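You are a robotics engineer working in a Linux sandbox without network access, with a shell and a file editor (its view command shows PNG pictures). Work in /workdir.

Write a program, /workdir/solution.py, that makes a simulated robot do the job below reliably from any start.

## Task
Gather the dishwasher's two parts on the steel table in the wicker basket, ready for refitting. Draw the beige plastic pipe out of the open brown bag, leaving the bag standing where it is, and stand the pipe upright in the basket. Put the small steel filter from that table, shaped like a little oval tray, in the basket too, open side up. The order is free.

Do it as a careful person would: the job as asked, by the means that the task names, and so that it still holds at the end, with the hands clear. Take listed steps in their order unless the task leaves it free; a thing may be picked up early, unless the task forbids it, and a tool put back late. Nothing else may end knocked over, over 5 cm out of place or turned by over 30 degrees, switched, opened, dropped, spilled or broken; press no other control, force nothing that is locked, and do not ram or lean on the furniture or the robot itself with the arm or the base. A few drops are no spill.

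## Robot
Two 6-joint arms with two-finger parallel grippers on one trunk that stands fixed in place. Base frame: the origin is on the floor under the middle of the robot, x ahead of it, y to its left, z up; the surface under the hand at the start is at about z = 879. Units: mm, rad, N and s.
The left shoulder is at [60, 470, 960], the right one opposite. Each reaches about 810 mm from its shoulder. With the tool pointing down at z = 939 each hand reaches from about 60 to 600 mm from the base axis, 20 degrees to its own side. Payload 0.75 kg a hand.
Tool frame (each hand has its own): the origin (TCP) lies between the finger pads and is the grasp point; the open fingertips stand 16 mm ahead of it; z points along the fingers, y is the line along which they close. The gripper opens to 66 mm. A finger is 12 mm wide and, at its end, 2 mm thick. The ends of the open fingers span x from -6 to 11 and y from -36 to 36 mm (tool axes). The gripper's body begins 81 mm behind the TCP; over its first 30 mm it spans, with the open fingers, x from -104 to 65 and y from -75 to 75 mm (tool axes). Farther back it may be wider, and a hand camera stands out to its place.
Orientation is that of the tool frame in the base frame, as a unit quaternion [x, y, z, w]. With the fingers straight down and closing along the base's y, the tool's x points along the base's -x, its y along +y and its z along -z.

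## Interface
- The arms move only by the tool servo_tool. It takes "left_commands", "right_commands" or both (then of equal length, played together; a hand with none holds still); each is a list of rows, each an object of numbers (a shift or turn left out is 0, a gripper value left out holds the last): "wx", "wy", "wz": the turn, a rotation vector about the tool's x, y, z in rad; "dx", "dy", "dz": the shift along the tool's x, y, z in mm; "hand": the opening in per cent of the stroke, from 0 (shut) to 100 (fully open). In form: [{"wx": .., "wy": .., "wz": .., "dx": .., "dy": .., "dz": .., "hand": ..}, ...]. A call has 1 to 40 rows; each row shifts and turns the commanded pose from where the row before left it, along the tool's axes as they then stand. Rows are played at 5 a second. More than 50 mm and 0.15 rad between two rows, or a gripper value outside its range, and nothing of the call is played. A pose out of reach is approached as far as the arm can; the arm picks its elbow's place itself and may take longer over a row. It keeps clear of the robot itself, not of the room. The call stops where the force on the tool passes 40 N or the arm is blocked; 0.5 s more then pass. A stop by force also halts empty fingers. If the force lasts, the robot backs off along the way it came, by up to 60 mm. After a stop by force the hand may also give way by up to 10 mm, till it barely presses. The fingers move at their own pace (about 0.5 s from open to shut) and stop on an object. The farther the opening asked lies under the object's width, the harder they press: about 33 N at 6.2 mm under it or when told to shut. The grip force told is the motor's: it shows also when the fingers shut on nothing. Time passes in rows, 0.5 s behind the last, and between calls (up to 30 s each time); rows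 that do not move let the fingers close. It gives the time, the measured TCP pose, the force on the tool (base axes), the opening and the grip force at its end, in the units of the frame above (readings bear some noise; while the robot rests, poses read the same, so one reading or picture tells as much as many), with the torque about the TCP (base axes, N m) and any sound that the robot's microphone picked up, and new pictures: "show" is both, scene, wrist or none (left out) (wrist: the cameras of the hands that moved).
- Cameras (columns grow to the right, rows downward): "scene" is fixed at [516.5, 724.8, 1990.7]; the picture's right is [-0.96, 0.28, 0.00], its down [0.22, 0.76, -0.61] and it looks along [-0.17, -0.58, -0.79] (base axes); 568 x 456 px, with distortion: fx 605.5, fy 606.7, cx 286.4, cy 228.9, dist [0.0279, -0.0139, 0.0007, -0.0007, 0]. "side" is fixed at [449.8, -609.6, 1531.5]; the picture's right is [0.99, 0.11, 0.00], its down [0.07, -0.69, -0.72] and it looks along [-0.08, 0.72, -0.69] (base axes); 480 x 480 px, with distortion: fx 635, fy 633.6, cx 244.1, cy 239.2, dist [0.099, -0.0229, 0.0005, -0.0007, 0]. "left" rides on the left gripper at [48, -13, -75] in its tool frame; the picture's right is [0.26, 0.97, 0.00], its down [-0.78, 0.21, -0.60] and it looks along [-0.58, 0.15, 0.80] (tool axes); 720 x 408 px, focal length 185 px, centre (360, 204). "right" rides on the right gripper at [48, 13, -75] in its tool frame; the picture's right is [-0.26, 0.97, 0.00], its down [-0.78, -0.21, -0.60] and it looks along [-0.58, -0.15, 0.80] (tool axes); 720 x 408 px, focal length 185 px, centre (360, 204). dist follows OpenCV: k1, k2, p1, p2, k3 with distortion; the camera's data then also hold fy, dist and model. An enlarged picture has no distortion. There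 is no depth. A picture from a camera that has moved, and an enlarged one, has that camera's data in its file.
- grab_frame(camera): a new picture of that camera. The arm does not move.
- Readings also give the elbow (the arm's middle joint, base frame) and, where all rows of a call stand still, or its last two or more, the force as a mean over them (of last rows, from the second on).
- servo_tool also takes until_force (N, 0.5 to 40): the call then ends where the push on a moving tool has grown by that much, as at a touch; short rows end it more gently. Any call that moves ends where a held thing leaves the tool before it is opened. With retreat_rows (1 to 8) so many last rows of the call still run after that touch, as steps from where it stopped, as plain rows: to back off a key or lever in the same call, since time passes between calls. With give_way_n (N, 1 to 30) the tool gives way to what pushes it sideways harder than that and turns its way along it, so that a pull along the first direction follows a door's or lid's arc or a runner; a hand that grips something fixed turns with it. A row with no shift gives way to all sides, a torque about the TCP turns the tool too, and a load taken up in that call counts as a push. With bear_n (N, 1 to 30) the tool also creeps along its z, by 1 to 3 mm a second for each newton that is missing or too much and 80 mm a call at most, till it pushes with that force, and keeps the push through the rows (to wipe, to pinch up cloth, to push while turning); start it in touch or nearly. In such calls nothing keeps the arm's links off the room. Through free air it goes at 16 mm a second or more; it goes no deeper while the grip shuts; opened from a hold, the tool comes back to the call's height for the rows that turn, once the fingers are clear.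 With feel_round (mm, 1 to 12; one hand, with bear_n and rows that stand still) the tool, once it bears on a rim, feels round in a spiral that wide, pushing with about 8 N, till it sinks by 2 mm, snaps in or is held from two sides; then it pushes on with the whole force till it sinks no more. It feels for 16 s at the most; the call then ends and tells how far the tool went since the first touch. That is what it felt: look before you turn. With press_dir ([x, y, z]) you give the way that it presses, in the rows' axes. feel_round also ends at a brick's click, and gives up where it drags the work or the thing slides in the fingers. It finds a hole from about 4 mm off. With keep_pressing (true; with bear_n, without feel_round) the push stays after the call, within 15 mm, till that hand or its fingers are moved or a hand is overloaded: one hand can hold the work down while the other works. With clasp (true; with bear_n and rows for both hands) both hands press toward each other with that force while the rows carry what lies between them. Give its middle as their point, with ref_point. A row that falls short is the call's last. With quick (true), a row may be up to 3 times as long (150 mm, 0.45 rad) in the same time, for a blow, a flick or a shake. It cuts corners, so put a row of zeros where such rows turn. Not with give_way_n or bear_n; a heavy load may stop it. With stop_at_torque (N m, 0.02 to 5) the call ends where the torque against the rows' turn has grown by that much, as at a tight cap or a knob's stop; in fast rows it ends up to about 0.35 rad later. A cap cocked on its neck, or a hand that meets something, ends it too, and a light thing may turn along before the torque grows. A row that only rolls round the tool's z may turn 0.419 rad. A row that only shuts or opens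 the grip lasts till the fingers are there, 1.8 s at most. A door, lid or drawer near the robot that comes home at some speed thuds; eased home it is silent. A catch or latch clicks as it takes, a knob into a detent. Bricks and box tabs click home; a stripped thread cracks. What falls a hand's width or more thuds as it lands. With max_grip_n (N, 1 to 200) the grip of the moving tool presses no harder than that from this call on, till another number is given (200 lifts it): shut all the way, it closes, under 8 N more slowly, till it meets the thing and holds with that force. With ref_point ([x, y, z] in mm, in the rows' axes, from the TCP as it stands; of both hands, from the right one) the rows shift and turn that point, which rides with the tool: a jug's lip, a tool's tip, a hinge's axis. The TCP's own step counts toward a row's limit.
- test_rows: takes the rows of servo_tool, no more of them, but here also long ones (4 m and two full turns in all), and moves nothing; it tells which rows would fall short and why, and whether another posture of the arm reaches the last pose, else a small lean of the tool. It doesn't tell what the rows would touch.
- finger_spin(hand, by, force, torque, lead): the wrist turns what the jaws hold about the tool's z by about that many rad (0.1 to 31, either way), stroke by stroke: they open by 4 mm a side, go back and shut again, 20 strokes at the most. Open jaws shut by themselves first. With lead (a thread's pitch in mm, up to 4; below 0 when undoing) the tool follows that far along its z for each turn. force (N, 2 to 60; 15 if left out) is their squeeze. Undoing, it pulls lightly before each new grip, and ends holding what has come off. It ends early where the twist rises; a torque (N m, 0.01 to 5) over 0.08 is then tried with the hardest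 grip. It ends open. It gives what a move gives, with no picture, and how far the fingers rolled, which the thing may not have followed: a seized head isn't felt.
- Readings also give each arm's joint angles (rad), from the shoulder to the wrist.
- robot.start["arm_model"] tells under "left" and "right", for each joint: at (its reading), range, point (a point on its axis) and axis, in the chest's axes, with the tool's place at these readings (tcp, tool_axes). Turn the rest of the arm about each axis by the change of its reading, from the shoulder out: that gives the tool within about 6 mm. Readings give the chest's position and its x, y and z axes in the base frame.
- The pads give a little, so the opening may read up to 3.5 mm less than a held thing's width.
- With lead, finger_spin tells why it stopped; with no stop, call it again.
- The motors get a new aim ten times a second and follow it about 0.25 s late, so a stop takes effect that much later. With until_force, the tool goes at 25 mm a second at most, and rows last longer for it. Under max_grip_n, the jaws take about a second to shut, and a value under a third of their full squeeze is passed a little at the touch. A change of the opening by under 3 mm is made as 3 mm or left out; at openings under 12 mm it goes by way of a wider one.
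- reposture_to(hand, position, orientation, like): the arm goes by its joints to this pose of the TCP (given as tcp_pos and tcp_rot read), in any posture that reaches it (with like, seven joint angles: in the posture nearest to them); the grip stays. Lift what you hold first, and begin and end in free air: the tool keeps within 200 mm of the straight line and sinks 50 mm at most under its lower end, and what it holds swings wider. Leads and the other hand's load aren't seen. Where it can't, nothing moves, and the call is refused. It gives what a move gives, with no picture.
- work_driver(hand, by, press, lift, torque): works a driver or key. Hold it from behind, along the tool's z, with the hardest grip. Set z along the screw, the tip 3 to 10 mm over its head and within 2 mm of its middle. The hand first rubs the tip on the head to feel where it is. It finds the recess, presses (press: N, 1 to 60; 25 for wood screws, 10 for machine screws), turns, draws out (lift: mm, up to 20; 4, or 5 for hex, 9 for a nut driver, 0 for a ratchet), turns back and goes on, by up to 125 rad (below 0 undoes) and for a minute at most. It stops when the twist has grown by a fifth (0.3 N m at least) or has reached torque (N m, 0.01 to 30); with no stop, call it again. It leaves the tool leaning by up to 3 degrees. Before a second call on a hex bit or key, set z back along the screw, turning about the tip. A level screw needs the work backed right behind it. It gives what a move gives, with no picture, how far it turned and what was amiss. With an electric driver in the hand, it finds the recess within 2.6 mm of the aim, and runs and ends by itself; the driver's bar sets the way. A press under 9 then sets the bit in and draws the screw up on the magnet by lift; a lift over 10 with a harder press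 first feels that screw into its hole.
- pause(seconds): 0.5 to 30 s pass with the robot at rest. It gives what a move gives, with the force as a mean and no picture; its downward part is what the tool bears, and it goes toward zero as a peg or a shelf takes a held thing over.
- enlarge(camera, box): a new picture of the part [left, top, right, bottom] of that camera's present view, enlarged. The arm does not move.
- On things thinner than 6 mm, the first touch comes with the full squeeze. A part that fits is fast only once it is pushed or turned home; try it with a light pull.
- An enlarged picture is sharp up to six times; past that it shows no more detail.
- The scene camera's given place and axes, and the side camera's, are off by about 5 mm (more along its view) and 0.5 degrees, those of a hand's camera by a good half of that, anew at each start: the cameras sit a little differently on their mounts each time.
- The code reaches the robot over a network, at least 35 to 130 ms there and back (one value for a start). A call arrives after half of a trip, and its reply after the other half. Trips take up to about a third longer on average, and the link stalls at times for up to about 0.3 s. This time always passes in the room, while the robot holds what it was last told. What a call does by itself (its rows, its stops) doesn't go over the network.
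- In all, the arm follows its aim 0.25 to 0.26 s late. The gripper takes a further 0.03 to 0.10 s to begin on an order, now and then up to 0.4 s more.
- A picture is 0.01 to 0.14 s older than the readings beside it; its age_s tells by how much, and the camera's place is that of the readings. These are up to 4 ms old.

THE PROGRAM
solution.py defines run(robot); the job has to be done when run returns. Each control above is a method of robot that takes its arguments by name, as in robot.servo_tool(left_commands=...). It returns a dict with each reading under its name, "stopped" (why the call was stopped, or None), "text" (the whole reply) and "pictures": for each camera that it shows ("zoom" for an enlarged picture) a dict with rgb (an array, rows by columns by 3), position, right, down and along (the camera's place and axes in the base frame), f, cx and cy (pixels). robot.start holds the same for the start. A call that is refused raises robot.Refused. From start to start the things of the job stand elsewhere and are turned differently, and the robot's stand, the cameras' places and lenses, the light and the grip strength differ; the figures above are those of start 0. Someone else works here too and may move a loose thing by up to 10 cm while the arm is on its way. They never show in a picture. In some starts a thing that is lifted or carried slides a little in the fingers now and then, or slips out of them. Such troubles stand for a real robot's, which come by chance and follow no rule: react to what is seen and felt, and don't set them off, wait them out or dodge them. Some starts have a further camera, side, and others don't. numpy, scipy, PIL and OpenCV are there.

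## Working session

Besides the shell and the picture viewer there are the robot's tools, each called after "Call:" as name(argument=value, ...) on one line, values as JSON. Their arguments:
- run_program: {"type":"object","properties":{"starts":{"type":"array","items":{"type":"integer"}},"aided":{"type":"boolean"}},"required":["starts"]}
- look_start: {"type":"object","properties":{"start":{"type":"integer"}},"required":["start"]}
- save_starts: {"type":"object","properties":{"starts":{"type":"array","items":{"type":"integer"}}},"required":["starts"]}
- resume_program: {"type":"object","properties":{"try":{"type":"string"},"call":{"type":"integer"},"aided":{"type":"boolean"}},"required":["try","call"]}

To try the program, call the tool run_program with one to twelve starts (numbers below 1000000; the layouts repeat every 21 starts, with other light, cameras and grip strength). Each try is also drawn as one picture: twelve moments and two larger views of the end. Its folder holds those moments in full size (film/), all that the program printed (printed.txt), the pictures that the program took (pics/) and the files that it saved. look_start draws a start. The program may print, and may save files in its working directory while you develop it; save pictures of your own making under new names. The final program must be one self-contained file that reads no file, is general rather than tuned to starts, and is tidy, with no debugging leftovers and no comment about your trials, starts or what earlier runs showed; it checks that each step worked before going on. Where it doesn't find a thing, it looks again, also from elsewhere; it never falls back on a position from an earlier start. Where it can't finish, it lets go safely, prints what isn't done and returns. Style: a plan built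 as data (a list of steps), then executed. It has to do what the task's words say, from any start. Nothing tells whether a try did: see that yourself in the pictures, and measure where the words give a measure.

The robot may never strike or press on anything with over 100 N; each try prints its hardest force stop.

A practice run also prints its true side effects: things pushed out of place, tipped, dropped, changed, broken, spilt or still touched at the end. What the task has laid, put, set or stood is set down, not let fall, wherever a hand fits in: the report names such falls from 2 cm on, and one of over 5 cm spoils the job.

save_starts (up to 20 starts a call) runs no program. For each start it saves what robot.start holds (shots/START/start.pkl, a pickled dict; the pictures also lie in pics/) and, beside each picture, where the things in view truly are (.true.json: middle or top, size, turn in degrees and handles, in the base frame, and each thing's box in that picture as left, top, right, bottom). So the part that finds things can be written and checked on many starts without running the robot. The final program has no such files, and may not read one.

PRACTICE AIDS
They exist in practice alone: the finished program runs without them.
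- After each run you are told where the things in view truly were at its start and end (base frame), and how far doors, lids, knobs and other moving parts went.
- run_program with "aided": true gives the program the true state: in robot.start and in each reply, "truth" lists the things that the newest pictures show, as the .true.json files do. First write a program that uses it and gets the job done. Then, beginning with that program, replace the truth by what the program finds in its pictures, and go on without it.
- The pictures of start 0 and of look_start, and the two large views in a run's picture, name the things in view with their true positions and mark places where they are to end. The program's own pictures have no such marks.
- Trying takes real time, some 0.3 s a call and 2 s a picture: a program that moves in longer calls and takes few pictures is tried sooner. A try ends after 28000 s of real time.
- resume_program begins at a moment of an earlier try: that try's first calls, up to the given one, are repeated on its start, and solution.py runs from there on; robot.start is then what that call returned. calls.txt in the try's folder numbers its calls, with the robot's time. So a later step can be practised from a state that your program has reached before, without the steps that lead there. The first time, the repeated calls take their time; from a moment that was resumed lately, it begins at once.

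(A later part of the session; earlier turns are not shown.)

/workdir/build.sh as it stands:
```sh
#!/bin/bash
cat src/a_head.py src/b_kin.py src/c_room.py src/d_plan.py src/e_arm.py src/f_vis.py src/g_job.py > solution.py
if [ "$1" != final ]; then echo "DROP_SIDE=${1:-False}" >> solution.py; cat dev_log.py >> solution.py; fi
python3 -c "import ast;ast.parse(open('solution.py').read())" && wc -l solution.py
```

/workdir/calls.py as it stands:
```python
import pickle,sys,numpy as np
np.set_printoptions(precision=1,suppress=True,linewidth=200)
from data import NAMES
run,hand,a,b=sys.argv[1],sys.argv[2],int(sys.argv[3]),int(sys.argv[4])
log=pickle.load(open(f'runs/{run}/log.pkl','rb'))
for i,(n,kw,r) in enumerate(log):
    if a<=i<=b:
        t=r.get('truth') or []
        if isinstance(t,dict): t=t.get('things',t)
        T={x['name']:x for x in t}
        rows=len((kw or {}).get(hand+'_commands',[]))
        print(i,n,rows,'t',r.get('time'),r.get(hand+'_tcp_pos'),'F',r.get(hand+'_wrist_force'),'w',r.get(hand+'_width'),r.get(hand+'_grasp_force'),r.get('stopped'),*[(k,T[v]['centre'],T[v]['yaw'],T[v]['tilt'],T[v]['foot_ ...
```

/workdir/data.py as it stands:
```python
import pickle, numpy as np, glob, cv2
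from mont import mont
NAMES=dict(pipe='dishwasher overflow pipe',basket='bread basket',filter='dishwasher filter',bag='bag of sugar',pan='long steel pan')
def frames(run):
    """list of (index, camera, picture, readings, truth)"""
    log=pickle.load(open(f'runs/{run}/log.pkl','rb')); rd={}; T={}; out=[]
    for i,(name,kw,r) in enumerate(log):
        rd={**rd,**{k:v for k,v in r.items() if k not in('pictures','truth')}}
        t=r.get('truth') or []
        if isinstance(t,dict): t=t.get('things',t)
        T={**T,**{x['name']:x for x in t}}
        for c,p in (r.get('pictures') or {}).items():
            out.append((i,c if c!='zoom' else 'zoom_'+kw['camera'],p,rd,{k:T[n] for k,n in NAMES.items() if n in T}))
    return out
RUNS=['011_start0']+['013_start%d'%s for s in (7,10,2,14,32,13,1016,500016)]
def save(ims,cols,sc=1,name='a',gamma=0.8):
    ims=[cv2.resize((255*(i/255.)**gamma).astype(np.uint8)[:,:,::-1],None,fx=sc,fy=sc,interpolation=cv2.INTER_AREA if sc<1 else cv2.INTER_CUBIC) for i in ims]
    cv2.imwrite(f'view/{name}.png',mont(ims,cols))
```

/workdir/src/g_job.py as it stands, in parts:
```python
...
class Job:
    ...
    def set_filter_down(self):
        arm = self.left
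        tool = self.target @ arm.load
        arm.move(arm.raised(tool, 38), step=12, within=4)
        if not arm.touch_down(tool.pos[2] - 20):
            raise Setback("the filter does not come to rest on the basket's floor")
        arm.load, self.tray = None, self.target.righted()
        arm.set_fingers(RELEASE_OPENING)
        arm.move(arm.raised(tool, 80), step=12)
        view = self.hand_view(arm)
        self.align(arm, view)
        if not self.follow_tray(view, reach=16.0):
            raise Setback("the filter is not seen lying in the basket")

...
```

View /workdir/runs/019_start9/film.png

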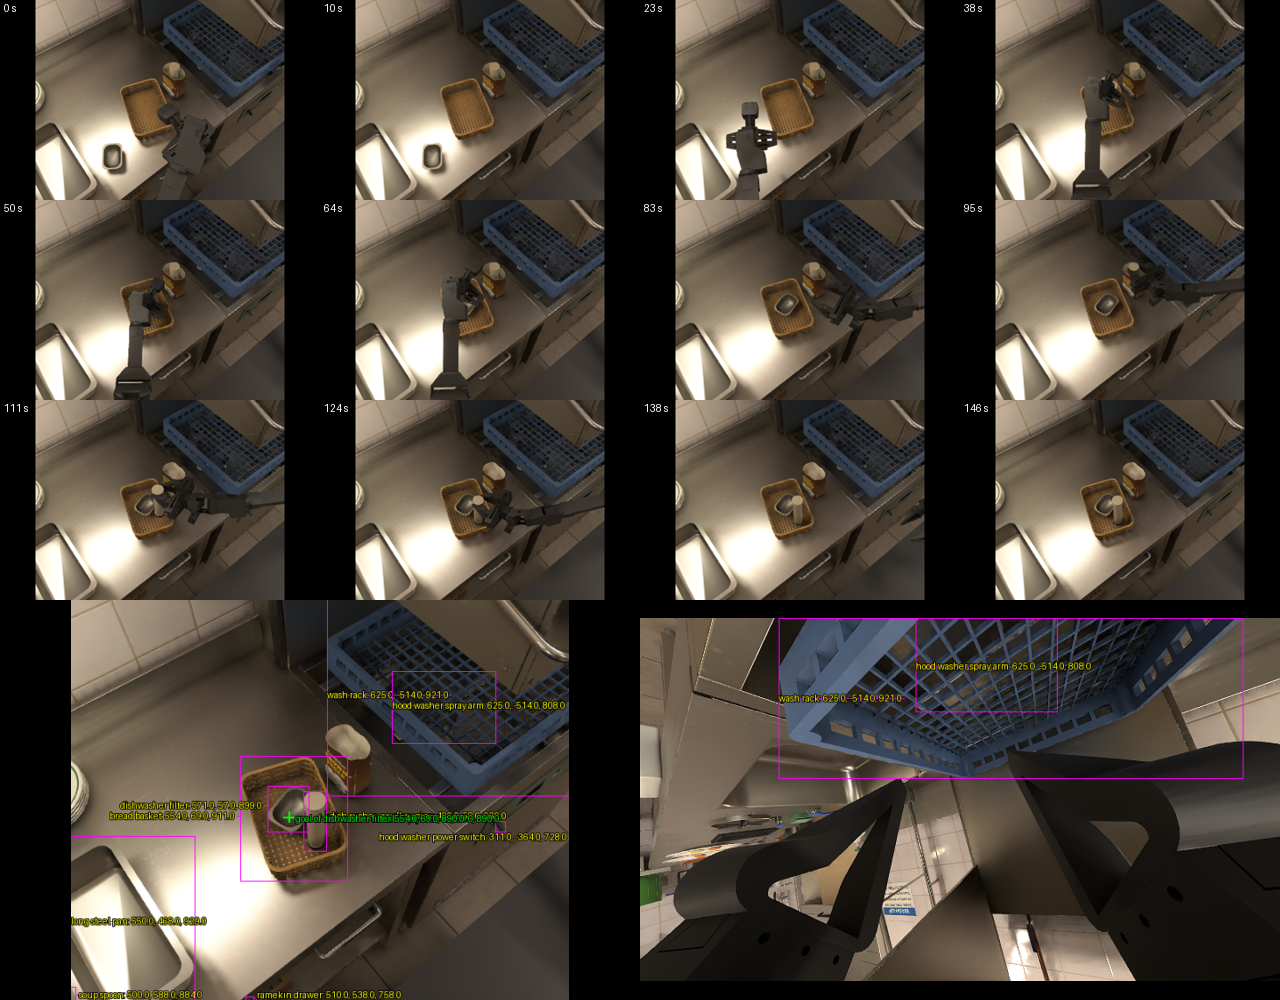

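```bash
cd /workdir && for r in 7 10 18; do echo "--- $r"; grep -E "basket #|==|held|pipe #" runs/019_start$r/notes.txt | awk '/carry the filter/{p=1} p' | grep -v "find basket" | cut -c1-130 | head -42; done; python3 calls.py 019_start18 left 14 36 filter | cut -c1-200;  python3 calls.py 019_start7 left 14 36 filter | cut -c1-200
```

```text
--- 7
== carry the filter over the basket #19 t34.2
     track basket #[20] match 0.87 share 0.31 trust 0.48 [668.  58. 944.] yaw 14 tilt 0.0 moved [9.1 0.1 0. ]
     track basket #[21] match 0.79 share 0.57 trust 0.60 [658.  60. 944.] yaw 15 tilt 0.0 moved [-0.6  1.6  0. ]
     track basket #[23] match 0.82 share 0.31 trust 0.45 [660.  58. 944.] yaw 15 tilt 0.0 moved [1.2 0.3 0. ]
     track basket #[24] match 0.79 share 0.58 trust 0.60 [658.  59. 944.] yaw 14 tilt 0.0 moved [-0.1  1.4  0. ]
== set the filter down #25 t40.3
     track basket #[35] match 0.76 share 0.59 trust 0.59 [659.  58. 944.] yaw 15 tilt 0.0 moved [ 0.3 -0.1 -0.1]
== withdraw #36 t63.2
== look #39 t70.3
     near basket #[39] match 0.86 share 1.00 trust 0.86 [658.  58. 944.] yaw 15 tilt 0.0 moved [0.1 0.  0. ]
== look #40 t70.3
     near basket #[40] match 0.86 share 1.00 trust 0.86 [658.  58. 944.] yaw 15 tilt 0.0 moved [ 0.1 -0.   0. ]
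== face the pipe #41 t70.3
     near pipe #[45] match 0.92 share 1.00 trust 0.92 [ 699.  -92. 1053.] yaw -12 tilt 0.0 moved [-4.3  8.3 -1.3]
== look into the basket #46 t82.7
     near basket #[47] match 0.86 share 1.00 trust 0.86 [653.  65. 942.] yaw 15 tilt 0.0 moved [-5.   6.2 -1.7]
     near pipe #[49] match 0.92 share 1.00 trust 0.92 [ 704.  -98. 1055.] yaw 20 tilt 0.0 moved [-0.1  0.5 -0.6]
== reach for the pipe #50 t86.2
     track pipe #[51] match 0.87 share 1.00 trust 0.87 [ 704.  -98. 1054.] yaw -2 tilt 0.0 moved [ 0.3 -0.4 -0.1]
     track pipe #[53] match 0.92 share 1.00 trust 0.92 [ 704.  -99. 1054.] yaw -0 tilt 0.0 moved [ 0.2 -0.3  0. ]
     track pipe #[55] match 0.87 share 1.00 trust 0.87 [ 705.  -99. 1054.] yaw 2 tilt 0.0 moved [ 0.5 -0.3 -0.5]
== draw the pipe out of the bag #56 t94.2
== carry the pipe over the basket #58 t101.6
     held held #[58] match 0.70 share 1.00 [ 705.  -99. 1213.] tilt 0.6 moved [-0.6  0.7  0.9] true tilt 0
     held held #[61] match 0.72 share 1.00 [ 599.   12. 1141.] tilt 1.0 moved [-3.4 -0.4 -0.2] true tilt 1
     track basket #[61] match 0.19 share 0.03 trust 0.08 [658.  59. 944.] yaw 15 tilt 0.0 moved [-0.2  0.8  0. ]
     track basket #[62] match 0.86 share 0.80 trust 0.77 [658.  61. 944.] yaw 14 tilt 0.0 moved [0.2 2.3 0. ]
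== stand the pipe #64 t110.6
     held held #[69] match 0.68 share 1.00 [ 603.    9. 1056.] tilt 1.7 moved [-0.   0.2  0. ] true tilt 1
     track basket #[75] match 0.68 share 0.76 trust 0.60 [657.  57. 945.] yaw 15 tilt 0.0 moved [-0.8 -0.9  0.7]
     near pipe #[75] match 0.86 share 1.00 trust 0.86 [ 606.   13. 1055.] yaw -96 tilt 0.0 moved [ 3.1  4.5 -0.8]
     track pipe #[75] match 0.70 share 1.00 trust 0.70 [ 606.   14. 1055.] yaw -96 tilt 0.8 moved [ 0.5  0.3 -0.4]
== withdraw #76 t133.1
== look #80 t143.8
     near pipe #[80] match 0.77 share 1.00 trust 0.77 [ 605.   13. 1055.] yaw 8 tilt 0.0 moved [-1.  -0.8  0. ]
     near basket #[80] match 0.79 share 1.00 trust 0.79 [658.  58. 944.] yaw 15 tilt 0.0 moved [-0.1 -0.3  0. ]
== last look #81 t143.8
     near basket #[81] match 0.80 share 1.00 trust 0.80 [658.  58. 944.] yaw 15 tilt 0.0 moved [ 0.1 -0.2  0. ]
== last look #82 t143.8
     near pipe #[82] match 0.77 share 1.00 trust 0.77 [ 605.   13. 1055.] yaw 11 tilt 0.0 moved [-0.3  0.4  0. ]
     near basket #[82] match 0.80 share 1.00 trust 0.80 [658.  58. 944.] yaw 15 tilt 0.0 moved [0.1 0.  0. ]
== withdraw #83 t143.8
--- 10
== carry the filter over the basket #21 t38.2
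     track basket #[23] match 0.85 share 0.35 trust 0.50 [680.  85. 944.] yaw 39 tilt 0.0 moved [13.5 -4.   0. ]
     track basket #[24] match 0.87 share 0.51 trust 0.62 [668.  88. 944.] yaw 41 tilt 0.0 moved [ 1.4 -1.   0. ]
     track basket #[28] match 0.76 share 0.39 trust 0.48 [670.  85. 944.] yaw 38 tilt 0.0 moved [ 3.7 -3.9  0. ]
     track basket #[29] match 0.84 share 0.57 trust 0.64 [668.  87. 944.] yaw 41 tilt 0.0 moved [ 1.3 -2.   0. ]
== set the filter down #30 t49.2
     track basket #[38] match 0.75 share 0.47 trust 0.51 [668.  89. 945.] yaw 40 tilt 0.0 moved [ 1.7 -0.2  0.7]
== withdraw #39 t67.8
== look #42 t75.0
     near basket #[42] match 0.82 share 1.00 trust 0.82 [667.  89. 944.] yaw 40 tilt 0.0 moved [-0.   0.2  0. ]
== look #43 t75.0
     near basket #[43] match 0.82 share 1.00 trust 0.82 [667.  89. 944.] yaw 40 tilt 0.0 moved [-0. -0.  0.]
== face the pipe #44 t75.0
     near pipe #[48] match 0.86 share 1.00 trust 0.86 [ 631. -106. 1056.] yaw 4 tilt 0.0 moved [22.4 -2.8  2.2]
== look into the basket #49 t86.8
     near basket #[50] match 0.80 share 0.72 trust 0.68 [693.  82. 942.] yaw 41 tilt 0.0 moved [25.8 -6.6 -2.3]
     near pipe #[52] match 0.85 share 1.00 trust 0.85 [ 603. -100. 1057.] yaw 5 tilt 0.0 moved [-1.6 -0.8  0.8]
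== reach for the pipe #53 t90.6
     track pipe #[54] match 0.80 share 1.00 trust 0.80 [ 600. -101. 1054.] yaw -0 tilt 0.0 moved [-3.1 -0.8  0.2]
     track pipe #[57] match 0.84 share 1.00 trust 0.84 [ 600. -101. 1054.] yaw -0 tilt 0.0 moved [ 0.1 -0.6 -0.3]
     track pipe #[59] match 0.85 share 1.00 trust 0.85 [ 601. -101. 1054.] yaw -1 tilt 0.0 moved [ 0.2  0.3 -0.2]
== draw the pipe out of the bag #60 t100.1
== carry the pipe over the basket #62 t107.9
     held held #[62] match 0.64 share 1.00 [ 601. -105. 1214.] tilt 1.4 moved [ 0.1 -2.5  0.6] true tilt 1
     held held #[65] match 0.68 share 1.00 [ 587.   69. 1144.] tilt 1.9 moved [-1.7  0.5 -0.7] true tilt 2
     track basket #[65] match 0.37 share 0.08 trust 0.14 [667.  87. 944.] yaw 41 tilt 0.0 moved [ 0.5 -1.9  0. ]
     track basket #[66] match 0.80 share 0.79 trust 0.71 [667.  89. 944.] yaw 40 tilt 0.0 moved [-0.2  0.2  0. ]
== stand the pipe #68 t117.1
     held held #[73] match 0.61 share 1.00 [ 587.   67. 1056.] tilt 0.9 moved [ 0.4 -0.1  1.7] true tilt 1
     track basket #[79] match 0.65 share 0.63 trust 0.51 [664.  89. 946.] yaw 41 tilt 0.0 moved [-2.6  0.5  1.9]
     near pipe #[79] match 0.80 share 1.00 trust 0.80 [ 590.   72. 1054.] yaw -17 tilt 0.0 moved [ 3.2  4.6 -2. ]
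     track pipe #[79] match 0.64 share 1.00 trust 0.64 [ 589.   71. 1054.] yaw -18 tilt 0.8 moved [-0.8 -0.3  0.3]
== withdraw #80 t139.9
== look #84 t151.3
     near pipe #[84] match 0.77 share 0.97 trust 0.76 [ 589.   65. 1054.] yaw 3 tilt 0.0 moved [-0.  -5.4  0. ]
     near basket #[84] match 0.80 share 1.00 trust 0.80 [667.  89. 944.] yaw 40 tilt 0.0 moved [0.  0.1 0. ]
== last look #85 t151.3
     near basket #[85] match 0.80 share 1.00 trust 0.80 [667.  89. 944.] yaw 40 tilt 0.0 moved [-0.  -0.2  0. ]
== last look #86 t151.3
     near pipe #[86] match 0.77 share 0.97 trust 0.76 [ 589.   65. 1054.] yaw -4 tilt 0.0 moved [-0. -0.  0.]
     near basket #[86] match 0.80 share 1.00 trust 0.80 [667.  89. 944.] yaw 40 tilt 0.0 moved [-0.  0.  0.]
== withdraw #87 t151.3
--- 18
== carry the filter over the basket #21 t39.7
     track basket #[23] match 0.85 share 0.35 trust 0.50 [477.  66. 944.] yaw 5 tilt 0.0 moved [ 4.9 -2.7  0. ]
     track basket #[24] match 0.88 share 0.83 trust 0.80 [473.  69. 944.] yaw 4 tilt 0.0 moved [0.3 0.3 0. ]
     track basket #[26] match 0.85 share 0.31 trust 0.48 [475.  69. 944.] yaw 5 tilt 0.0 moved [2.1 0.2 0. ]
     track basket #[27] match 0.89 share 0.80 trust 0.79 [473.  68. 944.] yaw 4 tilt 0.0 moved [0.3 0.1 0. ]
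== set the filter down #28 t50.5
     track basket #[33] match 0.80 share 0.48 trust 0.55 [469.  68. 947.] yaw 5 tilt 0.0 moved [-3.7 -0.   3.4]
== withdraw #34 t63.7
== look #37 t71.1
     near basket #[37] match 0.88 share 1.00 trust 0.88 [473.  69. 944.] yaw 4 tilt 0.0 moved [-0.2 -0.   0. ]
== look #38 t71.1
     near basket #[38] match 0.88 share 1.00 trust 0.88 [473.  69. 944.] yaw 4 tilt 0.0 moved [0.2 0.  0. ]
== face the pipe #39 t71.1
     near pipe #[43] match 0.81 share 1.00 trust 0.81 [ 431.  -97. 1049.] yaw 14 tilt 0.0 moved [-6.9  0.5 -4.8]
== look into the basket #44 t83.5
     near basket #[45] match 0.79 share 0.80 trust 0.71 [468.  65. 949.] yaw 3 tilt 0.0 moved [-4.5 -3.3  4.6]
     near pipe #[47] match 0.80 share 1.00 trust 0.80 [ 435.  -93. 1049.] yaw -5 tilt 0.0 moved [-0.1 -0.1 -0.2]
== reach for the pipe #48 t87.7
     track pipe #[49] match 0.73 share 1.00 trust 0.73 [ 436.  -97. 1053.] yaw -1 tilt 0.0 moved [ 0.4 -3.9 -0.6]
     track pipe #[51] match 0.78 share 1.00 trust 0.78 [ 436.  -99. 1054.] yaw 1 tilt 0.0 moved [-0.1 -1.5  0.3]
     track pipe #[53] match 0.81 share 0.92 trust 0.78 [ 436.  -99. 1054.] yaw 1 tilt 0.0 moved [ 0.1 -0.1  0.1]
== draw the pipe out of the bag #54 t96.5
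== carry the pipe over the basket #56 t104.5
     held held #[56] match 0.71 share 1.00 [ 435.  -95. 1217.] tilt 0.8 moved [-0.4  3.5  1.2] true tilt 2
     held held #[59] match 0.61 share 1.00 [ 522.   91. 1135.] tilt 0.9 moved [ 0.4  0.1 -2.7] true tilt 1
     track basket #[59] match 0.77 share 0.17 trust 0.31 [470.  70. 944.] yaw 5 tilt 0.0 moved [-2.3  1.6  0. ]
     track basket #[60] match 0.88 share 0.92 trust 0.84 [472.  69. 944.] yaw 4 tilt 0.0 moved [-0.1  0.2  0. ]
== stand the pipe #64 t118.0
     held held #[69] match 0.62 share 1.00 [ 521.   85. 1062.] tilt 1.2 moved [-0.4  0.6  0.8] true tilt 0
     track basket #[74] match 0.62 share 0.54 trust 0.45 [478.  68. 943.] yaw 4 tilt 0.0 moved [ 5.2 -0.9 -1.3]
     near pipe #[74] match 0.87 share 1.00 trust 0.87 [ 515.   85. 1062.] yaw 7 tilt 0.0 moved [-6.4 -0.5  0.5]
     track pipe #[74] match 0.56 share 1.00 trust 0.56 [ 516.   85. 1062.] yaw 6 tilt 1.0 moved [ 0.7  0.6 -0.8]
== withdraw #75 t138.1
== look #79 t148.4
     near pipe #[79] match 0.74 share 1.00 trust 0.74 [ 521.   91. 1062.] yaw 4 tilt 0.0 moved [4.7 5.9 0. ]
     near basket #[79] match 0.84 share 1.00 trust 0.84 [473.  69. 944.] yaw 4 tilt 0.0 moved [-0.1  0.1  0. ]
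== last look #80 t148.4
     near basket #[80] match 0.83 share 1.00 trust 0.83 [473.  69. 944.] yaw 4 tilt 0.0 moved [0. 0. 0.]
== last look #81 t148.4
     near pipe #[81] match 0.73 share 1.00 trust 0.73 [ 521.   91. 1062.] yaw 7 tilt 0.0 moved [ 0.6 -0.4  0. ]
     near basket #[81] match 0.84 share 1.00 trust 0.84 [473.  69. 944.] yaw 4 tilt 0.0 moved [0.3 0.  0. ]
== withdraw #82 t148.4
14 servo_tool 8 t 29.3 [460.6, 251.9, 961.2] F [-3.4, 0.7, -2.7] w 33.0 0.0 None ('filter', [485.0, 232.0, 895.0], 46.0, 0, [879.0, 911.0])
15 grab_frame 0 t None None F None w None None None ('filter', [485.0, 232.0, 895.0], 46.0, 0, [879.0, 911.0])
16 servo_tool 6 t 31.5 [461.1, 252.0, 933.3] F [-0.9, -0.5, -2.2] w 33.0 0.1 None ('filter', [485.0, 232.0, 895.0], 46.0, 0, [879.0, 911.0])
17 grab_frame 0 t None None F None w None None None ('filter', [485.0, 232.0, 895.0], 46.0, 0, [879.0, 911.0])
18 servo_tool 8 t 34.0 [460.4, 252.4, 900.2] F [-8.9, 6.6, -3.0] w 33.0 0.1 None ('filter', [485.0, 232.0, 895.0], 46.0, 0, [879.0, 911.0])
19 servo_tool 4 t 36.5 [461.6, 251.9, 902.3] F [-3.8, 2.7, 1.2] w 3.0 19.7 None ('filter', [484.0, 232.0, 895.0], 44.0, 1, [879.0, 912.0])
20 servo_tool 13 t 39.7 [462.0, 250.4, 1033.2] F [7.0, -7.2, 3.1] w 2.4 17.5 None ('filter', [485.0, 232.0, 1013.0], 47.0, 7, [990.0, 1035.0])
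21 servo_tool 27 t 46.0 [460.3, 63.3, 1017.3] F [-2.0, 2.1, -9.5] w 2.4 17.7 None ('filter', [431.0, 73.0, 988.0], -83.0, 13, [960.0, 1016.0])
22 servo_tool 5 t 47.8 [458.9, 64.7, 1030.7] F [14.9, -14.3, 6.5] w 2.4 17.5 None ('filter', [430.0, 74.0, 1001.0], -83.0, 13, [973.0, 1029.0])
23 grab_frame 0 t None None F None w None None None ('filter', [430.0, 74.0, 1000.0], -83.0, 13, [972.0, 1028.0])
24 enlarge 0 t None None F None w None None None ('filter', [430.0, 74.0, 999.0], -83.0, 13, [971.0, 1027.0])
25 servo_tool 7 t 50.5 [463.7, 61.8, 997.5] F [-14.5, 14.3, -9.5] w 2.4 17.2 None ('filter', [434.0, 72.0, 969.0], -83.0, 12, [942.0, 997.0])
26 grab_frame 0 t None None F None w None None None ('filter', [434.0, 72.0, 970.0], -83.0, 12, [942.0, 998.0])
27 enlarge 0 t None None F None w None None None ('filter', [434.0, 72.0, 970.0], -83.0, 12, [943.0, 998.0])
28 servo_tool 8 t 53.4 [464.5, 62.5, 947.4] F [5.3, -3.9, -0.2] w 2.4 17.6 None ('filter', [435.0, 73.0, 920.0], -84.0, 13, [892.0, 948.0])
29 servo_tool 12 t 56.4 [467.0, 60.8, 933.6] F [16.4, -14.5, 7.5] w 2.7 17.9 None ('filter', [437.0, 71.0, 907.0], -84.0, 10, [882.0, 933.0])
30 servo_tool 12 t 59.4 [466.5, 61.0, 930.2] F [17.3, -14.9, 7.8] w 3.0 19.0 None ('filter', [437.0, 70.0, 905.0], -84.0, 7, [882.0, 927.0])
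31 servo_tool 4 t 61.0 [466.0, 61.4, 926.6] F [14.4, -13.3, 4.5] w 20.1 0.0 None ('filter', [436.0, 72.0, 899.0], -85.0, 0, [883.0, 915.0])
32 servo_tool 10 t 63.7 [464.4, 61.9, 989.9] F [-4.7, 4.4, -6.0] w 20.1 0.0 None ('filter', [436.0, 72.0, 899.0], -85.0, 0, [883.0, 915.0])
33 grab_frame 0 t None None F None w None None None ('filter', [436.0, 72.0, 899.0], -85.0, 0, [883.0, 915.0])
34 servo_tool 8 t 66.4 [462.6, 60.8, 1037.3] F [19.2, -18.5, 9.2] w 20.1 0.0 None ('filter', [436.0, 72.0, 899.0], -85.0, 0, [883.0, 915.0])
35 reposture_to 0 t 68.7 [333.4, 282.5, 1134.2] F [8.7, -7.6, 9.5] w 20.1 0.0 None ('filter', [436.0, 72.0, 899.0], -85.0, 0, [883.0, 915.0])
36 reposture_to 0 t 71.1 [290.9, 706.8, 1094.5] F [8.3, 6.2, 6.9] w 20.1 0.1 None ('filter', [436.0, 72.0, 899.0], -85.0, 0, [883.0, 915.0])
14 servo_tool 6 t 26.4 [539.4, 226.4, 938.3] F [-3.0, 1.9, -3.4] w 33.1 0.1 None ('filter', [549.0, 251.0, 895.0], -27.0, 0, [879.0, 911.0])
15 grab_frame 0 t None None F None w None None None ('filter', [549.0, 251.0, 895.0], -27.0, 0, [879.0, 911.0])
16 servo_tool 8 t 28.8 [539.9, 226.4, 901.0] F [1.6, -0.2, -2.0] w 33.1 0.1 None ('filter', [549.0, 251.0, 895.0], -27.0, 0, [879.0, 911.0])
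17 servo_tool 4 t 31.0 [540.2, 226.7, 901.5] F [3.8, -2.3, -0.1] w 2.9 19.2 None ('filter', [549.0, 250.0, 895.0], -27.0, 1, [879.0, 912.0])
18 servo_tool 13 t 34.2 [540.4, 227.0, 1033.1] F [7.3, -4.5, 1.3] w 2.3 18.7 None ('filter', [549.0, 253.0, 1022.0], -27.0, 5, [1002.0, 1043.0])
19 servo_tool 13 t 37.7 [639.5, 37.1, 1030.9] F [-18.8, 13.2, -10.0] w 2.3 18.4 None ('filter', [655.0, 56.0, 1015.0], -38.0, 24, [978.0, 1052.0])
20 grab_frame 0 t None None F None w None None None ('filter', [655.0, 56.0, 1015.0], -38.0, 24, [978.0, 1052.0])
21 enlarge 0 t None None F None w None None None ('filter', [656.0, 57.0, 1015.0], -38.0, 24, [979.0, 1052.0])
22 servo_tool 8 t 40.3 [650.3, 38.7, 994.5] F [8.1, -5.6, 2.0] w 2.3 18.1 None ('filter', [666.0, 57.0, 978.0], -38.0, 23, [942.0, 1014.0])
23 grab_frame 0 t None None F None w None None None ('filter', [666.0, 57.0, 978.0], -38.0, 23, [942.0, 1014.0])
24 enlarge 0 t None None F None w None None None ('filter', [666.0, 57.0, 978.0], -38.0, 23, [942.0, 1014.0])
25 servo_tool 8 t 42.9 [650.0, 39.4, 945.7] F [-17.6, 12.7, -7.0] w 2.3 18.0 None ('filter', [665.0, 58.0, 923.0], -38.0, 23, [887.0, 958.0])
26 servo_tool 5 t 44.4 [651.1, 38.9, 949.8] F [-19.6, 14.2, -6.7] w 2.3 17.8 None ('filter', [666.0, 58.0, 927.0], -38.0, 23, [891.0, 963.0])
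27 servo_tool 12 t 47.4 [651.6, 36.4, 928.3] F [24.9, -18.4, 5.2] w 2.6 18.7 None ('filter', [665.0, 56.0, 909.0], -40.0, 12, [882.0, 936.0])
28 servo_tool 12 t 50.3 [652.1, 36.5, 916.5] F [10.6, -9.2, 6.0] w 2.9 18.8 None ('filter', [664.0, 58.0, 900.0], -39.0, 2, [883.0, 918.0])
29 servo_tool 12 t 53.3 [652.1, 36.0, 914.4] F [19.3, -14.5, 7.2] w 3.2 20.1 None ('filter', [664.0, 57.0, 899.0], -39.0, 0, [883.0, 916.0])
30 servo_tool 4 t 55.5 [652.3, 36.3, 914.0] F [-6.9, 5.2, -1.9] w 20.0 0.0 None ('filter', [664.0, 57.0, 899.0], -39.0, 0, [883.0, 915.0])
31 servo_tool 11 t 58.5 [651.6, 40.7, 977.5] F [-20.7, 13.8, -6.7] w 20.0 0.0 None ('filter', [664.0, 57.0, 899.0], -39.0, 0, [883.0, 915.0])
32 servo_tool 5 t 60.1 [652.0, 40.6, 977.4] F [-3.5, 3.5, -2.9] w 20.0 0.0 None ('filter', [664.0, 57.0, 899.0], -39.0, 0, [883.0, 915.0])
33 servo_tool 5 t 61.6 [651.8, 39.9, 979.6] F [19.3, -15.2, 4.1] w 20.0 0.0 None ('filter', [664.0, 57.0, 899.0], -39.0, 0, [883.0, 915.0])
34 servo_tool 5 t 63.2 [653.0, 41.3, 989.6] F [-11.5, 9.2, -3.5] w 20.0 0.0 None ('filter', [664.0, 57.0, 899.0], -39.0, 0, [883.0, 915.0])
35 grab_frame 0 t None None F None w None None None ('filter', [664.0, 57.0, 899.0], -39.0, 0, [883.0, 915.0])
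36 servo_tool 8 t 65.7 [655.9, 44.5, 1042.7] F [-16.0, 11.2, -5.4] w 20.0 0.0 None ('filter', [664.0, 57.0, 899.0], -39.0, 0, [883.0, 915.0])
```

```bash
cd /workdir && sed -i 's/arm.move(arm.raised(tool, 38), step=12, within=4)/arm.move(arm.raised(tool, 48), step=12, within=5)/' src/g_job.py && ./build.sh
```

```text
1411 solution.py
```

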